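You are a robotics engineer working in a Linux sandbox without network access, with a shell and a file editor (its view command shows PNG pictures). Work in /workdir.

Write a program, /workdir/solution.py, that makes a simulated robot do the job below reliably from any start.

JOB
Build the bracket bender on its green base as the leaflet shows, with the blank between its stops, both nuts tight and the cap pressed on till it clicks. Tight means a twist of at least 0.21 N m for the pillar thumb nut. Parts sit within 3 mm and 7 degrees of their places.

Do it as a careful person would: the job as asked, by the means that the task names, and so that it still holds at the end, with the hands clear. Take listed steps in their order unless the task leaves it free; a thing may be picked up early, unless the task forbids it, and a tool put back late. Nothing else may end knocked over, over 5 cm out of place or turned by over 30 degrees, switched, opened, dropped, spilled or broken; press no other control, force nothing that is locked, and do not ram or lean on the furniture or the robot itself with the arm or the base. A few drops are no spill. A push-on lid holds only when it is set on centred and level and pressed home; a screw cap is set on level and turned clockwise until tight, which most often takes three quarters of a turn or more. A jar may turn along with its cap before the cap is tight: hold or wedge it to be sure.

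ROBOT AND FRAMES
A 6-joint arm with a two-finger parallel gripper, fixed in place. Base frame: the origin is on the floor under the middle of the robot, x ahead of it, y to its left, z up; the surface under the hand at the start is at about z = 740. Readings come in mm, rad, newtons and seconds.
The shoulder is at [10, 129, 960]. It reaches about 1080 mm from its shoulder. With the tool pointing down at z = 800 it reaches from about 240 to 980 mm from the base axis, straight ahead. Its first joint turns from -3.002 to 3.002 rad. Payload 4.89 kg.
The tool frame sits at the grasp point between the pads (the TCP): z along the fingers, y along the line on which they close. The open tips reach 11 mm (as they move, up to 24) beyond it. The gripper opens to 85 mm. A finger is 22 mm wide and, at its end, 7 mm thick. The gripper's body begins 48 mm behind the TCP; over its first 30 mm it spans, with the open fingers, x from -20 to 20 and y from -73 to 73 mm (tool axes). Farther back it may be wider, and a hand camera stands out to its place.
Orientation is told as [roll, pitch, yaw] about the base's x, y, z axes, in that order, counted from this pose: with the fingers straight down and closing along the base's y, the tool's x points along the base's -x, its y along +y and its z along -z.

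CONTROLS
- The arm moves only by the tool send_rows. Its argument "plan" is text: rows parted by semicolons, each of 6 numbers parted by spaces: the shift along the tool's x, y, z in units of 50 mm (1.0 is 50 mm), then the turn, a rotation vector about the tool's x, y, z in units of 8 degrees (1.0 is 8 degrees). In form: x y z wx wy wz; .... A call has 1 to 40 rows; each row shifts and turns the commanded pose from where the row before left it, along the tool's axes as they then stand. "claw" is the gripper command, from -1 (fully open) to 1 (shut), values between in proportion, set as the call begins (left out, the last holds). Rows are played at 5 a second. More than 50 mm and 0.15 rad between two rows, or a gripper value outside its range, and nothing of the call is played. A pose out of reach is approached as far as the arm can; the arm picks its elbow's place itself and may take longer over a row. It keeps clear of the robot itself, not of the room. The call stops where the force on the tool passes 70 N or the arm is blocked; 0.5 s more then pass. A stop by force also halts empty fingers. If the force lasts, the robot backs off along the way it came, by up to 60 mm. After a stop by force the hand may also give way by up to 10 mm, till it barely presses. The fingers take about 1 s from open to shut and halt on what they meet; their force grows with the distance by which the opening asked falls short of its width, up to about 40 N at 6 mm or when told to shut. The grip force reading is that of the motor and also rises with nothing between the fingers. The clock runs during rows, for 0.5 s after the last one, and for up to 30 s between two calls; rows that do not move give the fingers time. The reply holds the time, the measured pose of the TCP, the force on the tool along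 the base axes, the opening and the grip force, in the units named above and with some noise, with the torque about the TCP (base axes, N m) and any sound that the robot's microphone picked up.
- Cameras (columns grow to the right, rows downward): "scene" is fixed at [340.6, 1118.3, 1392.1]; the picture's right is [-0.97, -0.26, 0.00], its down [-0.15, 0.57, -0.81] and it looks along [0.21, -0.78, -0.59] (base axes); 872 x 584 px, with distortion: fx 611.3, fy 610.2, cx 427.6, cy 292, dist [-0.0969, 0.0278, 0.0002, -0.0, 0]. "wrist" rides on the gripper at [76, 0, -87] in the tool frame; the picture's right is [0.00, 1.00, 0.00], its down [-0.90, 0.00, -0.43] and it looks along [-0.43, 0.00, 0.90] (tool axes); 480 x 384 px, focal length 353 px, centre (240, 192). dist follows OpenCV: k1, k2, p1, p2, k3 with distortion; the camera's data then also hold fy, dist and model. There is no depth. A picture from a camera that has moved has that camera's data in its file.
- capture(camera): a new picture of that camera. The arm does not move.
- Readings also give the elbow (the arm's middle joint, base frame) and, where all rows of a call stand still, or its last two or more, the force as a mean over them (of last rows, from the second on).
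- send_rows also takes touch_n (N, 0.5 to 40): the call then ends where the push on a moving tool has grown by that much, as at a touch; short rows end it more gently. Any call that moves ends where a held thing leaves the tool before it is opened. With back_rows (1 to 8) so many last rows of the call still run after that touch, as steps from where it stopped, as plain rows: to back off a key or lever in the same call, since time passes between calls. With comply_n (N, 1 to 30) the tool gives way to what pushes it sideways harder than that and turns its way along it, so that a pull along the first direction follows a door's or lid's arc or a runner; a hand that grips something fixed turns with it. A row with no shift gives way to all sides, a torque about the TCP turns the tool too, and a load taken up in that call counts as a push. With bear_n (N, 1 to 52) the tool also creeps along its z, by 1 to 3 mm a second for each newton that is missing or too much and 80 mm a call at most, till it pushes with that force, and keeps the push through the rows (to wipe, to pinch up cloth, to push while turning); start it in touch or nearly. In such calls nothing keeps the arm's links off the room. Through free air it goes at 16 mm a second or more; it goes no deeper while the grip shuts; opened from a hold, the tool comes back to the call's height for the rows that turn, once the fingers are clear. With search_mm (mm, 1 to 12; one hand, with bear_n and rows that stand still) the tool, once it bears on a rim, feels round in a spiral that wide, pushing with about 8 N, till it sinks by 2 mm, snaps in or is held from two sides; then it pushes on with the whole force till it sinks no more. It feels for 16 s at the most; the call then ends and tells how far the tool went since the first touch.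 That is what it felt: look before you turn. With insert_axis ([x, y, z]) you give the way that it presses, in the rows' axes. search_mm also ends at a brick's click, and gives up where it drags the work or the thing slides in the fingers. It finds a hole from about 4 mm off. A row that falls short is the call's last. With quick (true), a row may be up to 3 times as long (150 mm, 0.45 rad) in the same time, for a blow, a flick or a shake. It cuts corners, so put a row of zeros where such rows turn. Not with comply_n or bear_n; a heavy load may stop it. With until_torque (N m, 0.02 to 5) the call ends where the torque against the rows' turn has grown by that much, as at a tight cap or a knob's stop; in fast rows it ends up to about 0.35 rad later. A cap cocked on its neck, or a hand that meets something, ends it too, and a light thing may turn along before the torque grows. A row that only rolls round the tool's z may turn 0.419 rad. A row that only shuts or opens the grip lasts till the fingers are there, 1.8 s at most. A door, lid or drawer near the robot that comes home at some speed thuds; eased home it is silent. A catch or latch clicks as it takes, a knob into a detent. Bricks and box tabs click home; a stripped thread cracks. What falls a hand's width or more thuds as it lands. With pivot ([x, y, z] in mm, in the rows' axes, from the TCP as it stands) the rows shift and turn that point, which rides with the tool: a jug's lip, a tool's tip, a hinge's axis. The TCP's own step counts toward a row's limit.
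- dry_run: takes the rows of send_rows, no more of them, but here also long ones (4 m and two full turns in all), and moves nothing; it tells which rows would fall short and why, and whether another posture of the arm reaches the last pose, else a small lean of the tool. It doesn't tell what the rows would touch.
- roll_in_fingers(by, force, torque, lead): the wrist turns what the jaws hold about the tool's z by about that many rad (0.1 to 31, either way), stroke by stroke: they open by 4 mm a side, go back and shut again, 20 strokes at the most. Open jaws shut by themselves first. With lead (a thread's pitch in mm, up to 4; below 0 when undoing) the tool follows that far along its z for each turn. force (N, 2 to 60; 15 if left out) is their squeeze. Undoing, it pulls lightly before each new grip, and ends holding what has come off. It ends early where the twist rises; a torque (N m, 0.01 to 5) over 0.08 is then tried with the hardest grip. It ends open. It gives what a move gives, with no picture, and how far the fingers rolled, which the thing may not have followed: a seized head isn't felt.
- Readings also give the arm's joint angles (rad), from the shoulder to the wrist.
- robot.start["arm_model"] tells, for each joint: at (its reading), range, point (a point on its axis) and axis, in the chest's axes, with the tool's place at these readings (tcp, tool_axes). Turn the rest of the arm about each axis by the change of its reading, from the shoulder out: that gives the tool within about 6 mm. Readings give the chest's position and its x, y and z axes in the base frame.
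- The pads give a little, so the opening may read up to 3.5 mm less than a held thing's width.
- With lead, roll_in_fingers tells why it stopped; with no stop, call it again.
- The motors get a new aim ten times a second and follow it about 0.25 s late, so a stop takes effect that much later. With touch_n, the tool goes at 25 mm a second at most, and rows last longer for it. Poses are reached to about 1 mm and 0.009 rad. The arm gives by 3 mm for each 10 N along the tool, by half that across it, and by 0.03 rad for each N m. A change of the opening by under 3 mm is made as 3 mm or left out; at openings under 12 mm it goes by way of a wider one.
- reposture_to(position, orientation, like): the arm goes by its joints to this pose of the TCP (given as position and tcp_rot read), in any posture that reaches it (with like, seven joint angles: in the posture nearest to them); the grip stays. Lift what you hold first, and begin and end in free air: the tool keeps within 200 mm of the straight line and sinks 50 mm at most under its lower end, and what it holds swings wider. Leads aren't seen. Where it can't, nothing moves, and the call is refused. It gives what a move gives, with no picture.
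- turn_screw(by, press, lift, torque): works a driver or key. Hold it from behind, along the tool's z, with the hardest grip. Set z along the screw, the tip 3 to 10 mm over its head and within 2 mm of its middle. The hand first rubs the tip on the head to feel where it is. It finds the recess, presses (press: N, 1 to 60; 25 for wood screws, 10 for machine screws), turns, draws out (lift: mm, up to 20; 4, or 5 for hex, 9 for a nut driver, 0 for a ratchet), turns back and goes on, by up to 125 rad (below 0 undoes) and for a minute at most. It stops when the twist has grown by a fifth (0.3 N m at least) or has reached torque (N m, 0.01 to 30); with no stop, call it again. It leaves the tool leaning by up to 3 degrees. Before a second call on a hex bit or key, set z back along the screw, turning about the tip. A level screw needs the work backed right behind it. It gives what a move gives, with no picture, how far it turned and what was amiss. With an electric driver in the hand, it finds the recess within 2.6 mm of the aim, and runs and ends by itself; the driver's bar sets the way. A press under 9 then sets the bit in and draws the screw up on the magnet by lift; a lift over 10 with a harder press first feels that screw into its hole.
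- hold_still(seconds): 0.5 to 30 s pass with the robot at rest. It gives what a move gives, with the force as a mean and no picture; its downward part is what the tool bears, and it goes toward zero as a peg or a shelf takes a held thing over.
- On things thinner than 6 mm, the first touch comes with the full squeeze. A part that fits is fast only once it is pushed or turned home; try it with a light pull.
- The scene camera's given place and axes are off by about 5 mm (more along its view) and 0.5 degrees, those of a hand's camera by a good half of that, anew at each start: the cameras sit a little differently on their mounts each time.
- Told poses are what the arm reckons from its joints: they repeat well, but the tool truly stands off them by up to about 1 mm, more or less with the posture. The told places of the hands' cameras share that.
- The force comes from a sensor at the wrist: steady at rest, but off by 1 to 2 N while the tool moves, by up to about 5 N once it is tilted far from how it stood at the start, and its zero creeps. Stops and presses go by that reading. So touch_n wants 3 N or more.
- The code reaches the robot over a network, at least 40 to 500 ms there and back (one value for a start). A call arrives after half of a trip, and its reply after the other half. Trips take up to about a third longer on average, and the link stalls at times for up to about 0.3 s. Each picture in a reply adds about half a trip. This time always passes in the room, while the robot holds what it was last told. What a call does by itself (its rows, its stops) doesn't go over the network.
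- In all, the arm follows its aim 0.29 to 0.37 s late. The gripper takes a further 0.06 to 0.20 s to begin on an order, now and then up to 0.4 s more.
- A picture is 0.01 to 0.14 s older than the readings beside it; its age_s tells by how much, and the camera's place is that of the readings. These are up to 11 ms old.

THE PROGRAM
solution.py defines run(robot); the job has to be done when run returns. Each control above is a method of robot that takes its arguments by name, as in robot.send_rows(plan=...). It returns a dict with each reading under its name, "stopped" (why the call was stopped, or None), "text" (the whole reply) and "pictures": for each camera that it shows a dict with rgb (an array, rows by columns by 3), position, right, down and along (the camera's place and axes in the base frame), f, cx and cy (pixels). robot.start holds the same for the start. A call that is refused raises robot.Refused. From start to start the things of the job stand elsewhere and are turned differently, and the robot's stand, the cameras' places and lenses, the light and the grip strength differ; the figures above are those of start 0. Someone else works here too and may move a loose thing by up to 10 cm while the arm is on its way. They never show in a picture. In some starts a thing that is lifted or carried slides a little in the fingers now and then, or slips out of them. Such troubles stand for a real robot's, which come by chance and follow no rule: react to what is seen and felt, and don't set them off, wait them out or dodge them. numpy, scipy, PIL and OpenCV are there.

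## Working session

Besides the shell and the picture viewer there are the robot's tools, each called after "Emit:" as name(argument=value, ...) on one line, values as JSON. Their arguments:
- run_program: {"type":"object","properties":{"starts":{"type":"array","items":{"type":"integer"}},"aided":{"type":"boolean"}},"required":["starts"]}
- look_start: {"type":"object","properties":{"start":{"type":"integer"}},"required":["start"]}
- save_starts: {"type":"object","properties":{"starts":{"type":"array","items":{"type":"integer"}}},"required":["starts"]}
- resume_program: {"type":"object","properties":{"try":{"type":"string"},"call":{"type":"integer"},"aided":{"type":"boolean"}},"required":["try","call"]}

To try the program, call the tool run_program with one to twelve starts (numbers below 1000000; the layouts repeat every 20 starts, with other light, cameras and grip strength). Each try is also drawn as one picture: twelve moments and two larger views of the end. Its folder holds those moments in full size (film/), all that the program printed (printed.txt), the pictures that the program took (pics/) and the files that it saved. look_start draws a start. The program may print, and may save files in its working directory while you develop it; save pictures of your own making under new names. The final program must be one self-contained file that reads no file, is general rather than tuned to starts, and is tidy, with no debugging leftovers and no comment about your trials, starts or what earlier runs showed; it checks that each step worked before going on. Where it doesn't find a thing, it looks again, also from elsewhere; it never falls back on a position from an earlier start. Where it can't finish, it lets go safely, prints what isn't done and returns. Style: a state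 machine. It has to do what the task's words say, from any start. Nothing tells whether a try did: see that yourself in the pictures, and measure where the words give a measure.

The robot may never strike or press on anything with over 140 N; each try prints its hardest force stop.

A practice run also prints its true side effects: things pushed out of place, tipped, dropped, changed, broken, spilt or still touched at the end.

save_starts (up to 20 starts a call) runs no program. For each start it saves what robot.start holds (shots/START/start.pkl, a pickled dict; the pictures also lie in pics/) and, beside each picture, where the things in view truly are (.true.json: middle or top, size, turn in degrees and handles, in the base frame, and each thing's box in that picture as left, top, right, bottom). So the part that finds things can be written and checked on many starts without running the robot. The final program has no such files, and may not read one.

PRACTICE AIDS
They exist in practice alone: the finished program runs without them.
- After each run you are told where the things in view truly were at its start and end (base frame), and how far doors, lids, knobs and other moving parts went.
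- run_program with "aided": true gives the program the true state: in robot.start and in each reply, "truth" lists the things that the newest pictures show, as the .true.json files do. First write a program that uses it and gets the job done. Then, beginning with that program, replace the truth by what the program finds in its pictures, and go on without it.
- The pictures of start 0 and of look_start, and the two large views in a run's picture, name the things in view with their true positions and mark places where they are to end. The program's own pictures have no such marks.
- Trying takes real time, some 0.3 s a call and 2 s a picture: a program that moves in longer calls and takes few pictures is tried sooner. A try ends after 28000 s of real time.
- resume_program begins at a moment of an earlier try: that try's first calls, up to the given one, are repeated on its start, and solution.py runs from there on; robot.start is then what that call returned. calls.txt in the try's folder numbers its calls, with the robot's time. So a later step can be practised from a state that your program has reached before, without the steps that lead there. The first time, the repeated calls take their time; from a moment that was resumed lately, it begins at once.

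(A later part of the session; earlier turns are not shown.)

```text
truly, at the start (base frame, mm): bender base middle [595.0, 241.0, 794.0], turned 48.0 degrees; channel die middle [674.0, 452.0, 761.0], turned -93.0 degrees; scribed bracket blank middle [606.0, 455.0, 762.0], turned -93.0 degrees; punch plate middle [672.0, -50.0, 763.0], turned -90.0 degrees; forming punch middle [585.0, 122.0, 765.0], turned -179.0 degrees; steel dowel middle [584.0, 572.0, 764.0], turned 19.0 degrees; blank stop middle [530.0, 431.0, 763.0], turned -93.0 degrees; spring seat middle [553.0, 604.0, 759.0], turned -93.0 degrees; urethane spring middle [686.0, 657.0, 755.0], turned -8.0 degrees; guide bush middle [526.0, -36.0, 759.0], turned -90.0 degrees; pillar washer middle [526.0, -92.0, 759.0], turned -90.0 degrees; steel dowel middle [500.0, 601.0, 764.0], turned 144.0 degrees; blank stop middle [529.0, 401.0, 763.0], turned -93.0 degrees; spring seat middle [550.0, 552.0, 759.0], turned -93.0 degrees; urethane spring middle [682.0, 585.0, 771.0], turned -93.0 degrees; guide bush middle [598.0, -36.0, 759.0], turned -90.0 degrees
truly, at the end (base frame, mm): bender base middle [591.0, 245.0, 794.0], turned 51.0 degrees; channel die middle [591.0, 246.0, 770.0], turned -128.0 degrees; scribed bracket blank middle [592.0, 246.0, 783.0], turned -128.0 degrees; punch plate middle [591.0, 245.0, 814.0], turned 51.0 degrees; forming punch middle [590.0, 245.0, 815.0], turned 51.0 degrees; spring seat middle [648.0, 316.0, 760.0], turned -96.0 degrees; urethane spring middle [648.0, 315.0, 785.0], turned -67.0 degrees; guide bush middle [648.0, 315.0, 818.0], turned -47.0 degrees; pillar washer middle [647.0, 315.0, 830.0], turned -39.0 degrees; spring seat middle [535.0,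 175.0, 760.0], turned -100.0 degrees; urethane spring middle [535.0, 175.0, 785.0], turned -115.0 degrees; guide bush middle [534.0, 175.0, 818.0], turned -76.0 degrees; pillar washer middle [535.0, 175.0, 830.0], turned -61.0 degrees; striking cap middle [389.0, 250.0, 755.0], turned -119.0 degrees; pillar thumb nut middle [575.0, -9.0, 757.0], turned 91.0 degrees; pillar thumb nut middle [535.0, 175.0, 840.0], turned -69.0 degrees
bring: test drop
bring: test drop
bring: test drop
bring: test drop
bring: test drop
screw: the nut does not run down
try_nut: the nut is not tight yet
screw: the nut does not run down
try_nut: the nut is not tight yet
try_nut: the nut is not tight yet
try_nut: the nut is not tight yet
screw: the nut does not run down
screw: the nut does not run down
screw: the nut does not run down
try_nut: the nut is not tight yet
recover: the arm did not arrive (out of reach)
screw: the nut does not run down
screw: the nut does not run down
SKIPPED nut
bring: test drop
SKIPPED cap
The bender is built: both nuts are tight and the cap has clicked.

start 204: the program ran to its end; ended at 3041 s after 1316 calls; force stops 0; side effects: none; picture: runs/021_start204/film.png
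truly, at the start (base frame, mm): bender base middle [525.0, 453.0, 794.0], turned 40.0 degrees; channel die middle [399.0, 684.0, 761.0], turned -45.0 degrees; scribed bracket blank middle [351.0, 636.0, 762.0], turned -45.0 degrees; punch plate middle [753.0, 329.0, 763.0], turned -44.0 degrees; forming punch middle [641.0, 335.0, 776.0], turned -44.0 degrees; steel dowel middle [315.0, 740.0, 764.0], turned -103.0 degrees; blank stop middle [318.0, 564.0, 763.0], turned -45.0 degrees; spring seat middle [205.0, 697.0, 759.0], turned -45.0 degrees; urethane spring middle [198.0, 780.0, 755.0], turned 51.0 degrees; guide bush middle [631.0, 252.0, 759.0], turned 97.0 degrees; pillar washer middle [682.0, 195.0, 759.0], turned -44.0 degrees; steel dowel middle [298.0, 692.0, 764.0], turned 42.0 degrees; blank stop middle [339.0, 543.0, 763.0], turned -45.0 degrees; spring seat middle [242.0, 660.0, 759.0], turned -45.0 degrees; urethane spring middle [251.0, 830.0, 755.0], turned -137.0 degrees; guide bush middle [692.0, 286.0, 759.0], turned -44.0 degrees
truly, at the end (base frame, mm): bender base middle [525.0, 453.0, 794.0], turned 40.0 degrees; channel die middle [525.0, 453.0, 770.0], turned -139.0 degrees; scribed bracket blank middle [376.0, 579.0, 755.0], turned -40.0 degrees; punch plate middle [525.0, 454.0, 814.0], turned 39.0 degrees; forming punch middle [525.0, 454.0, 815.0], turned -140.0 degrees; spring seat middle [595.0, 511.0, 760.0], turned -76.0 degrees; urethane spring middle [455.0, 396.0, 785.0], turned -149.0 degrees; guide bush middle [456.0, 396.0, 818.0], turned 114.0 degrees; pillar washer middle [595.0, 511.0, 830.0], turned -109.0 degrees; spring seat middle [456.0, 396.0, 760.0], turned -54.0 degrees; urethane spring middle [595.0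, 511.0, 785.0], turned 120.0 degrees; guide bush middle [594.0, 510.0, 818.0], turned -22.0 degrees; pillar washer middle [456.0, 396.0, 830.0], turned -19.0 degrees; striking cap middle [525.0, 454.0, 841.0], turned -98.0 degrees; pillar thumb nut middle [595.0, 511.0, 840.0], turned -132.0 degrees; pillar thumb nut middle [456.0, 396.0, 840.0], turned -85.0 degrees
bring: test drop
bring: test drop
bring: test drop
choose: there is no room to grip the stop
bring: test drop
choose: there is no room to grip the blank
choose: there is no room to grip the blank
choose: there is no room to grip the blank
choose: there is no room to grip the blank
choose: there is no room to grip the blank
choose: there is no room to grip the blank
choose: there is no room to grip the blank
choose: there is no room to grip the blank
choose: there is no room to grip the blank
choose: there is no room to grip the blank
choose: there is no room to grip the blank
choose: there is no room to grip the blank
choose: there is no room to grip the blank
SKIPPED blank
bring: test drop
bring: test drop
bring: test drop
bring: test drop
bring: test drop
take: the fingers did not shut on the washer
bring: test drop
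bring: test drop
bring: test drop
The bender is built: both nuts are tight and the cap has clicked.

start 212: the program ran to its end; ended at 4283 s after 965 calls; force stops 0; side effects: none; picture: runs/021_start212/film.png
truly, at the start (base frame, mm): bender base middle [600.0, 175.0, 794.0], turned -90.0 degrees; channel die middle [666.0, 402.0, 761.0], turned -90.0 degrees; scribed bracket blank middle [598.0, 402.0, 762.0], turned -90.0 degrees; punch plate middle [672.0, -100.0, 763.0], turned -90.0 degrees; forming punch middle [598.0, -15.0, 776.0], turned -90.0 degrees; steel dowel middle [487.0, 563.0, 764.0], turned -26.0 degrees; blank stop middle [524.0, 374.0, 763.0], turned -90.0 degrees; spring seat middle [538.0, 548.0, 759.0], turned -90.0 degrees; urethane spring middle [619.0, 616.0, 754.0], turned 3.0 degrees; guide bush middle [526.0, -86.0, 759.0], turned -90.0 degrees; pillar washer middle [526.0, -142.0, 759.0], turned -90.0 degrees; steel dowel middle [715.0, 318.0, 755.0], turned 103.0 degrees; blank stop middle [524.0, 344.0, 763.0], turned -90.0 degrees; spring seat middle [538.0, 496.0, 759.0], turned -90.0 degrees; urethane spring middle [687.0, 521.0, 771.0], turned 44.0 degrees; guide bush middle [578.0, -82.0, 759.0], turned -1.0 degrees
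truly, at the end (base frame, mm): bender base middle [589.0, 177.0, 794.0], turned -89.0 degrees; channel die middle [588.0, 178.0, 770.0], turned -89.0 degrees; scribed bracket blank middle [587.0, 178.0, 783.0], turned -88.0 degrees; punch plate middle [674.0, -99.0, 763.0], turned -91.0 degrees; forming punch middle [598.0, -15.0, 776.0], turned -90.0 degrees; blank stop middle [587.0, 239.0, 784.0], turned -37.0 degrees; spring seat middle [587.0, 267.0, 761.0], turned -48.0 degrees; urethane spring middle [587.0, 267.0, 786.0], turned -61.0 degrees; guide bush middle [526.0, -86.0, 759.0], turned -90.0 degrees; pillar washer middle [587.0, 267.0, 829.0], turned -46.0 degrees; blank stop middle [590.0, 117.0, 784.0], turned -178.0 degrees; spring seat middle [591.0, 87.0, 761.0], turned -48.0 degrees; urethane spring middle [590.0, 87.0, 786.0], turned -32.0 degrees; guide bush middle [578.0, -82.0, 759.0], turned -1.0 degrees; pillar washer middle [591.0, 88.0, 829.0], turned -57.0 degrees; pillar thumb nut middle [526.0, -197.0, 757.0], turned -88.0 degrees
bring: test drop
bring: test drop
bring: test drop
choose: there is no room to grip the plate
choose: there is no room to grip the plate
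choose: there is no room to grip the plate
choose: there is no room to grip the plate
choose: there is no room to grip the plate
choose: there is no room to grip the plate
choose: there is no room to grip the plate
choose: there is no room to grip the plate
choose: there is no room to grip the plate
choose: there is no room to grip the plate
choose: there is no room to grip the plate
choose: there is no room to grip the plate
choose: there is no room to grip the plate
SKIPPED plate
bring: test drop
screw: the nut does not run down
screw: the nut does not run down
screw: the nut does not run down
screw: the nut does not run down
screw: the nut does not run down
screw: the nut does not run down
screw: the nut does not run down
screw: the nut does not run down
screw: the nut does not run down
screw: the nut does not run down
screw: the nut does not run down
try_nut: the nut is not tight yet
screw: the nut does not run down
SKIPPED nut
take: the nut does not come up
screw: the nut does not run down
screw: the nut does not run down
screw: the nut does not run down
screw: the nut does not run down
screw: the nut does not run down
screw: the nut does not run down
screw: the nut does not run down
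try_nut: the nut is not tight yet
screw: the nut does not run down
screw: the nut does not run down
screw: the nut does not run down
screw: the nut does not run down
screw: the nut does not run down
SKIPPED nut
The bender is built: both nuts are tight and the cap has clicked.

start 207: the program ran to its end; ended at 5855 s after 2316 calls; force stops 0; side effects: bd nut0 on the floor; picture: runs/021_start207/film.png
truly, at the start (base frame, mm): bender base middle [600.0, 75.0, 794.0], turned -90.0 degrees; channel die middle [682.0, 302.0, 761.0], turned -88.0 degrees; scribed bracket blank middle [614.0, 300.0, 762.0], turned -88.0 degrees; punch plate middle [667.0, -192.0, 763.0], turned -91.0 degrees; forming punch middle [595.0, -106.0, 776.0], turned -91.0 degrees; steel dowel middle [650.0, 465.0, 764.0], turned 83.0 degrees; blank stop middle [541.0, 270.0, 763.0], turned -88.0 degrees; spring seat middle [550.0, 445.0, 759.0], turned -88.0 degrees; urethane spring middle [701.0, 419.0, 771.0], turned -40.0 degrees; guide bush middle [522.0, -176.0, 759.0], turned -91.0 degrees; pillar washer middle [521.0, -232.0, 759.0], turned -91.0 degrees; steel dowel middle [593.0, 467.0, 764.0], turned -167.0 degrees; blank stop middle [542.0, 240.0, 763.0], turned -88.0 degrees; spring seat middle [551.0, 393.0, 759.0], turned -88.0 degrees; urethane spring middle [466.0, 474.0, 754.0], turned 71.0 degrees; guide bush middle [594.0, -177.0, 759.0], turned -91.0 degrees
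truly, at the end (base frame, mm): bender base middle [601.0, 59.0, 794.0], turned -94.0 degrees; channel die middle [601.0, 60.0, 770.0], turned 85.0 degrees; scribed bracket blank middle [603.0, 62.0, 783.0], turned 85.0 degrees; punch plate middle [601.0, 60.0, 814.0], turned -94.0 degrees; forming punch middle [602.0, 60.0, 815.0], turned -94.0 degrees; blank stop middle [599.0, 213.0, 744.0], turned 126.0 degrees; spring seat middle [608.0, 149.0, 760.0], turned -54.0 degrees; guide bush middle [608.0, 149.0, 818.0], turned 3.0 degrees; pillar washer middle [608.0, 149.0, 830.0], turned -48.0 degrees; spring seat middle [593.0, -31.0, 760.0], turned 171.0 degrees; guide bush middle [594.0, -30.0, 818.0], turned -82.0 degrees; pillar washer middle [594.0, -30.0, 830.0], turned -82.0 degrees; striking cap middle [602.0, 60.0, 842.0], turned 119.0 degrees; pillar thumb nut middle [594.0, -30.0, 840.0], turned -143.0 degrees; bender leaflet middle [854.0, 48.0, 873.0], turned -92.0 degrees; punch parts board middle [595.0, -191.0, 752.0], turned -91.0 degrees
bring: test drop
bring: test drop
insert: the stop does not go in
insert: the stop does not go in
insert: the stop does not go in
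insert: the stop does not go in
insert: the stop does not go in
insert: the stop does not go in
check: the stop is not in its place
insert: the stop does not go in
study: the stop is not where it was
bring: the base is not where it was
bring: the base is not where it was
bring: the base is not where it was
SKIPPED stop
insert: the stop does not go in
check: the stop is not in its place
insert: the stop does not go in
insert: the stop does not go in
check: the stop is not in its place
take: the fingers did not shut on the stop
recover: the arm did not arrive (stopped in row 2: the held thing left the tool)
choose: there is no room to grip the stop
choose: there is no room to grip the stop
choose: there is no room to grip the stop
choose: there is no room to grip the stop
choose: there is no room to grip the stop
choose: there is no room to grip the stop
SKIPPED stop
bring: test drop
bring: test drop
bring: test drop
try_nut: the nut is not tight yet
recover: the arm did not arrive (out of reach)
bring: test drop
aim: the nut is not where it was
choose: there is no room to grip the nut
study: the nut is not where it was
take: the fingers did not shut on the nut
choose: there is no room to grip the nut
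study: the nut is not where it was
take: the fingers did not shut on the nut
choose: there is no room to grip the nut
take: the fingers did not shut on the nut
recover: the arm did not arrive (stopped in row 2: the held thing left the tool)
choose: there is no room to grip the nut
choose: there is no room to grip the nut
take: the fingers did not shut on the nut
SKIPPED nut
bring: test drop
aim: the cap is not where it was
The bender is built: both nuts are tight and the cap has clicked.

start 209: the program ran to its end; ended at 723 s after 449 calls; force stops 0; side effects: none; picture: runs/021_start209/film.png
truly, at the start (base frame, mm): bender base middle [592.0, 356.0, 794.0], turned -139.0 degrees; channel die middle [666.0, 602.0, 761.0], turned -90.0 degrees; scribed bracket blank middle [598.0, 602.0, 762.0], turned -90.0 degrees; punch plate middle [672.0, 100.0, 763.0], turned -90.0 degrees; forming punch middle [598.0, 185.0, 776.0], turned -90.0 degrees; steel dowel middle [612.0, 687.0, 764.0], turned -141.0 degrees; blank stop middle [524.0, 574.0, 763.0], turned -90.0 degrees; spring seat middle [538.0, 748.0, 759.0], turned -90.0 degrees; urethane spring middle [608.0, 735.0, 771.0], turned -90.0 degrees; guide bush middle [526.0, 114.0, 759.0], turned -90.0 degrees; pillar washer middle [526.0, 58.0, 759.0], turned -90.0 degrees; steel dowel middle [496.0, 747.0, 764.0], turned -11.0 degrees; blank stop middle [524.0, 544.0, 763.0], turned -90.0 degrees; spring seat middle [538.0, 696.0, 759.0], turned -90.0 degrees; urethane spring middle [665.0, 814.0, 754.0], turned 2.0 degrees; guide bush middle [598.0, 114.0, 759.0], turned -90.0 degrees
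truly, at the end (base frame, mm): bender base middle [592.0, 356.0, 794.0], turned -139.0 degrees; channel die middle [591.0, 356.0, 770.0], turned -139.0 degrees; scribed bracket blank middle [598.0, 602.0, 762.0], turned -90.0 degrees; punch plate middle [672.0, 100.0, 763.0], turned -90.0 degrees; forming punch middle [598.0, 185.0, 776.0], turned -90.0 degrees; blank stop middle [545.0, 316.0, 784.0], turned -105.0 degrees; spring seat middle [538.0, 748.0, 759.0], turned -90.0 degrees; urethane spring middle [608.0, 735.0, 771.0], turned -90.0 degrees; guide bush middle [526.0, 114.0, 759.0], turned -90.0 degrees; pillar washer middle [526.0, 58.0, 759.0], turned -90.0 degrees; blank stop middle [391.0, 356.0, 754.0], turned 76.0 degrees; spring seat middle [538.0, 696.0, 759.0], turned -90.0 degrees; urethane spring middle [665.0, 814.0, 754.0], turned 2.0 degrees; guide bush middle [598.0, 114.0, 759.0], turned -90.0 degrees; pillar washer middle [598.0, 58.0, 759.0], turned -90.0 degrees; striking cap middle [526.0, 185.0, 760.0], turned -90.0 degrees
ch)
recover: the arm did not arrive (out of reach)
recover: the arm did not arrive (out of reach)
recover: the arm did not arrive (out of reach)
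recover: the arm did not arrive (out of reach)
recover: the arm did not arrive (out of reach)
recover: the arm did not arrive (out of reach)
recover: the arm did not arrive (out of reach)
recover: the arm did not arrive (out of reach)
recover: the arm did not arrive (out of reach)
SKIPPED blank
aim: the arm did not arrive (out of reach)
recover: the arm did not arrive (out of reach)
recover: the arm did not arrive (out of reach)
recover: the arm did not arrive (out of reach)
recover: the arm did not arrive (out of reach)
recover: the arm did not arrive (out of reach)
recover: the arm did not arrive (out of reach)
recover: the arm did not arrive (out of reach)
recover: the arm did not arrive (out of reach)
recover: the arm did not arrive (out of reach)
recover: the arm did not arrive (out of reach)
recover: the arm did not arrive (out of reach)
recover: the arm did not arrive (out of reach)
recover: the arm did not arrive (out of reach)
SKIPPED spring seat
aim: the arm did not arrive (out of reach)
recover: the arm did not arrive (out of reach)
recover: the arm did not arrive (out of reach)
recover: the arm did not arrive (out of reach)
recover: the arm did not arrive (out of reach)
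recover: the arm did not arrive (out of reach)
recover: the arm did not arrive (out of reach)
recover: the arm did not arrive (out of reach)
recover: the arm did not arrive (out of reach)
recover: the arm did not arrive (out of reach)
recover: the arm did not arrive (out of reach)
recover: the arm did not arrive (out of reach)
recover: the arm did not arrive (out of reach)
recover: the arm did not arrive (out of reach)
SKIPPED washer
finish: the arm did not arrive (out of reach)
recover: the arm did not arrive (out of reach)
recover: the arm did not arrive (out of reach)
recover: the arm did not arrive (out of reach)
recover: the arm did not arrive (out of reach)
recover: the arm did not arrive (out of reach)
recover: the arm did not arrive (out of reach)
recover: the arm did not arrive (out of reach)
recover: the arm did not arrive (out of reach)
recover: the arm did not arrive (out of reach)
recover: the arm did not arrive (out of reach)
recover: the arm did not arrive (out of reach)
recover: the arm did not arrive (out of reach)
recover: the arm did not arrive (out of reach)
Not done: 
withdraw: the arm did not arrive (out of reach)

start 203: the program ran to its end; ended at 2596 s after 977 calls; force stops 0; side effects: none; picture: runs/021_start203/film.png
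truly, at the start (base frame, mm): bender base middle [646.0, 38.0, 794.0], turned 6.0 degrees; channel die middle [716.0, 246.0, 761.0], turned -95.0 degrees; scribed bracket blank middle [648.0, 252.0, 762.0], turned -95.0 degrees; punch plate middle [718.0, -246.0, 763.0], turned -91.0 degrees; forming punch middle [626.0, -124.0, 776.0], turned 2.0 degrees; steel dowel middle [566.0, 419.0, 764.0], turned 109.0 degrees; blank stop middle [572.0, 231.0, 763.0], turned -95.0 degrees; spring seat middle [601.0, 403.0, 759.0], turned -95.0 degrees; urethane spring middle [674.0, 421.0, 771.0], turned 146.0 degrees; guide bush middle [573.0, -229.0, 759.0], turned -91.0 degrees; pillar washer middle [571.0, -285.0, 759.0], turned -91.0 degrees; steel dowel middle [683.0, 344.0, 764.0], turned 9.0 degrees; blank stop middle [569.0, 201.0, 763.0], turned -95.0 degrees; spring seat middle [597.0, 351.0, 759.0], turned -95.0 degrees; urethane spring middle [730.0, 378.0, 771.0], turned -95.0 degrees; guide bush middle [644.0, -231.0, 759.0], turned -91.0 degrees
truly, at the end (base frame, mm): bender base middle [646.0, 38.0, 794.0], turned 6.0 degrees; channel die middle [645.0, 38.0, 770.0], turned -173.0 degrees; scribed bracket blank middle [645.0, 37.0, 783.0], turned -173.0 degrees; punch plate middle [647.0, 39.0, 814.0], turned 6.0 degrees; forming punch middle [647.0, 38.0, 815.0], turned 6.0 degrees; guide bush middle [736.0, 48.0, 818.0], turned -62.0 degrees; pillar washer middle [736.0, 48.0, 830.0], turned -62.0 degrees; guide bush middle [556.0, 29.0, 818.0], turned -72.0 degrees; pillar washer middle [557.0, 29.0, 830.0], turned -56.0 degrees; striking cap middle [647.0, 38.0, 841.0], turned 48.0 degrees; pillar thumb nut middle [556.0, 29.0, 840.0], turned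 -121.0 degrees; pillar thumb nut middle [735.0, 48.0, 840.0], turned 126.0 degrees; bender leaflet middle [906.0, -27.0, 873.0], turned -92.0 degrees; die parts board middle [654.0, 300.0, 752.0], turned -95.0 degrees; punch parts board middle [646.0, -245.0, 752.0], turned -91.0 degrees
bring: test drop
take: the fingers did not shut on the dowel
bring: test drop
bring: test drop
bring: test drop
bring: the arm did not arrive (stopped in row 6: the held thing left the tool)
bring: test drop
bring: test drop
bring: test drop
bring: test drop
bring: test drop
take: the fingers did not shut on the cap
The bender is built: both nuts are tight and the cap has clicked.

start 210: the program ran to its end; ended at 5135 s after 2028 calls; force stops 0; side effects: none; picture: runs/021_start210/film.png
truly, at the start (base frame, mm): bender base middle [583.0, 407.0, 794.0], turned -45.0 degrees; channel die middle [466.0, 616.0, 761.0], turned -46.0 degrees; scribed bracket blank middle [417.0, 569.0, 762.0], turned -46.0 degrees; punch plate middle [820.0, 277.0, 763.0], turned -42.0 degrees; forming punch middle [708.0, 280.0, 776.0], turned -42.0 degrees; steel dowel middle [296.0, 660.0, 764.0], turned -70.0 degrees; blank stop middle [383.0, 498.0, 763.0], turned -46.0 degrees; spring seat middle [272.0, 633.0, 759.0], turned -46.0 degrees; urethane spring middle [307.0, 702.0, 771.0], turned 133.0 degrees; guide bush middle [712.0, 179.0, 759.0], turned -42.0 degrees; pillar washer middle [753.0, 141.0, 759.0], turned -42.0 degrees; steel dowel middle [363.0, 645.0, 764.0], turned -54.0 degrees; blank stop middle [403.0, 476.0, 763.0], turned -46.0 degrees; spring seat middle [308.0, 595.0, 759.0], turned -46.0 degrees; urethane spring middle [375.0, 714.0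, 771.0], turned -46.0 degrees; guide bush middle [760.0, 232.0, 759.0], turned -42.0 degrees
truly, at the end (base frame, mm): bender base middle [583.0, 407.0, 794.0], turned -45.0 degrees; channel die middle [584.0, 408.0, 770.0], turned 133.0 degrees; scribed bracket blank middle [403.0, 647.0, 750.0], turned -40.0 degrees; punch plate middle [584.0, 407.0, 814.0], turned -45.0 degrees; forming punch middle [584.0, 407.0, 815.0], turned -45.0 degrees; steel dowel middle [500.0, 505.0, 744.0], turned -15.0 degrees; guide bush middle [520.0, 470.0, 818.0], turned -20.0 degrees; pillar washer middle [520.0, 470.0, 830.0], turned -15.0 degrees; guide bush middle [647.0, 343.0, 818.0], turned 19.0 degrees; pillar washer middle [647.0, 343.0, 830.0], turned -18.0 degrees; striking cap middle [584.0, 407.0, 841.0], turned -12.0 degrees; pillar thumb nut middle [647.0, 343.0, 840.0], turned -84.0 degrees; pillar thumb nut middle [520.0, 470.0, 840.0], turned 90.0 degrees; bender leaflet middle [707.0, 651.0, 873.0], turned -45.0 degrees; punch parts board middle [772.0, 224.0, 752.0], turned -42.0 degrees; die parts board middle [385.0, 605.0, 752.0], turned -46.0 degrees
ip the dowel
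choose: there is no room to grip the dowel
choose: there is no room to grip the dowel
choose: there is no room to grip the dowel
choose: there is no room to grip the dowel
choose: there is no room to grip the dowel
choose: there is no room to grip the dowel
choose: there is no room to grip the dowel
choose: there is no room to grip the dowel
choose: there is no room to grip the dowel
SKIPPED dowel
bring: test drop
bring: the base is not where it was
bring: test drop
insert: the stop does not go in
bring: the base is not where it was
insert: the stop does not go in
insert: the stop does not go in
insert: the stop does not go in
insert: the stop does not go in
insert: the stop does not go in
insert: the stop does not go in
insert: the stop does not go in
insert: the stop does not go in
insert: the stop does not go in
SKIPPED stop
insert: the stop does not go in
bring: the base is not where it was
bring: the base is not where it was
bring: the base is not where it was
bring: the base is not where it was
bring: the base is not where it was
bring: the base is not where it was
bring: the base is not where it was
bring: the base is not where it was
bring: the base is not where it was
bring: the base is not where it was
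bring: the base is not where it was
bring: the base is not where it was
bring: the base is not where it was
SKIPPED stop
aim: the blank is not where it was
take: the fingers did not shut on the blank
recover: the arm did not arrive (stopped in row 2: the held thing left the tool)
take: the fingers did not shut on the blank
recover: the arm did not arrive (stopped in row 2: the held thing left the tool)
take: the fingers did not shut on the blank
recover: the arm did not arrive (stopped in row 2: the held thing left the tool)
take: the fingers did not shut on the blank
recover: the arm did not arrive (stopped in row 2: the held thing left the tool)
take: the fingers did not shut on the blank
take: the fingers did not shut on the blank
recover: the arm did not arrive (stopped in row 2: the held thing left the tool)
take: the fingers did not shut on the blank
recover: the arm did not arrive (stopped in row 2: the held thing left the tool)
SKIPPED blank
bring: test drop
bring: test drop
check: the base is not where it was
bring: test drop
bring: test drop
bring: the base is not where it was
bring: test drop
bring: test drop
bring: test drop
bring: test drop
bring: test drop
The bender is built: both nuts are tight and the cap has clicked.

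start 218: the program ran to its end; ended at 4039 s after 1395 calls; force stops 0; side effects: none; picture: runs/021_start218/film.png
truly, at the start (base frame, mm): bender base middle [685.0, -195.0, 794.0], turned -2.0 degrees; channel die middle [768.0, 101.0, 761.0], turned -90.0 degrees; scribed bracket blank middle [700.0, 101.0, 762.0], turned -90.0 degrees; punch plate middle [772.0, -400.0, 763.0], turned -90.0 degrees; forming punch middle [671.0, -295.0, 776.0], turned -94.0 degrees; steel dowel middle [749.0, 283.0, 755.0], turned 129.0 degrees; blank stop middle [613.0, 89.0, 762.0], turned 54.0 degrees; spring seat middle [639.0, 246.0, 759.0], turned -90.0 degrees; urethane spring middle [709.0, 234.0, 771.0], turned -90.0 degrees; guide bush middle [626.0, -386.0, 759.0], turned -90.0 degrees; pillar washer middle [626.0, -442.0, 759.0], turned -90.0 degrees; steel dowel middle [802.0, 260.0, 764.0], turned 74.0 degrees; blank stop middle [627.0, 42.0, 763.0], turned -90.0 degrees; spring seat middle [640.0, 194.0, 759.0], turned -90.0 degrees; urethane spring middle [769.0, 234.0, 771.0], turned -90.0 degrees; guide bush middle [698.0, -386.0, 759.0], turned -90.0 degrees
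truly, at the end (base frame, mm): bender base middle [685.0, -194.0, 794.0], turned -2.0 degrees; channel die middle [686.0, -194.0, 770.0], turned -2.0 degrees; scribed bracket blank middle [804.0, 260.0, 764.0], turned 121.0 degrees; punch plate middle [686.0, -195.0, 814.0], turned -2.0 degrees; forming punch middle [685.0, -195.0, 815.0], turned 177.0 degrees; guide bush middle [596.0, -191.0, 818.0], turned -10.0 degrees; pillar washer middle [595.0, -191.0, 830.0], turned -125.0 degrees; guide bush middle [775.0, -198.0, 818.0], turned -81.0 degrees; pillar washer middle [775.0, -198.0, 830.0], turned -72.0 degrees; striking cap middle [685.0, -195.0, 841.0], turned 6.0 degrees; pillar thumb nut middle [595.0, -191.0, 840.0], turned 78.0 degrees; pillar thumb nut middle [775.0, -198.0, 840.0], turned -145.0 degrees; bender leaflet middle [940.0, -131.0, 873.0], turned -93.0 degrees; punch parts board middle [700.0, -400.0, 752.0], turned -90.0 degrees; die parts board middle [702.0, 149.0, 752.0], turned -90.0 degrees
bring: test drop
bring: test drop
bring: test drop
aim: the blank is not where it was
aim: the blank is not where it was
take: the fingers did not shut on the blank
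choose: there is no room to grip the blank
take: the fingers did not shut on the blank
choose: there is no room to grip the blank
take: the fingers did not shut on the blank
choose: there is no room to grip the blank
take: the fingers did not shut on the blank
choose: there is no room to grip the blank
take: the fingers did not shut on the blank
choose: there is no room to grip the blank
take: the fingers did not shut on the blank
choose: there is no room to grip the blank
SKIPPED blank
bring: test drop
bring: test drop
bring: test drop
bring: test drop
bring: test drop
screw: the nut does not run down
try_nut: the nut is not tight yet
choose: there is no room to grip the nut
take: the fingers did not shut on the nut
screw: the nut does not run down
bring: test drop
The bender is built: both nuts are tight and the cap has clicked.
```

```bash
cd /workdir; ls; ls runs | tail -15; wc -l src/*.py
```

```text
build.sh
pics
runs
shots
solution.py
src
start0
tmp
020_start94
020_start97
020_start99
021_start200
021_start201
021_start203
021_start204
021_start206
021_start207
021_start209
021_start210
021_start212
021_start214
021_start216
021_start218
    75 src/00_head.py
    68 src/05_dev.py
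   221 src/10_shapes.py
   123 src/20_kit.py
   122 src/30_view.py
   333 src/40_find.py
   147 src/50_arm.py
   262 src/60_bench.py
   210 src/70_grips.py
   508 src/80_build.py
    45 src/90_harness.py
  2114 total
```

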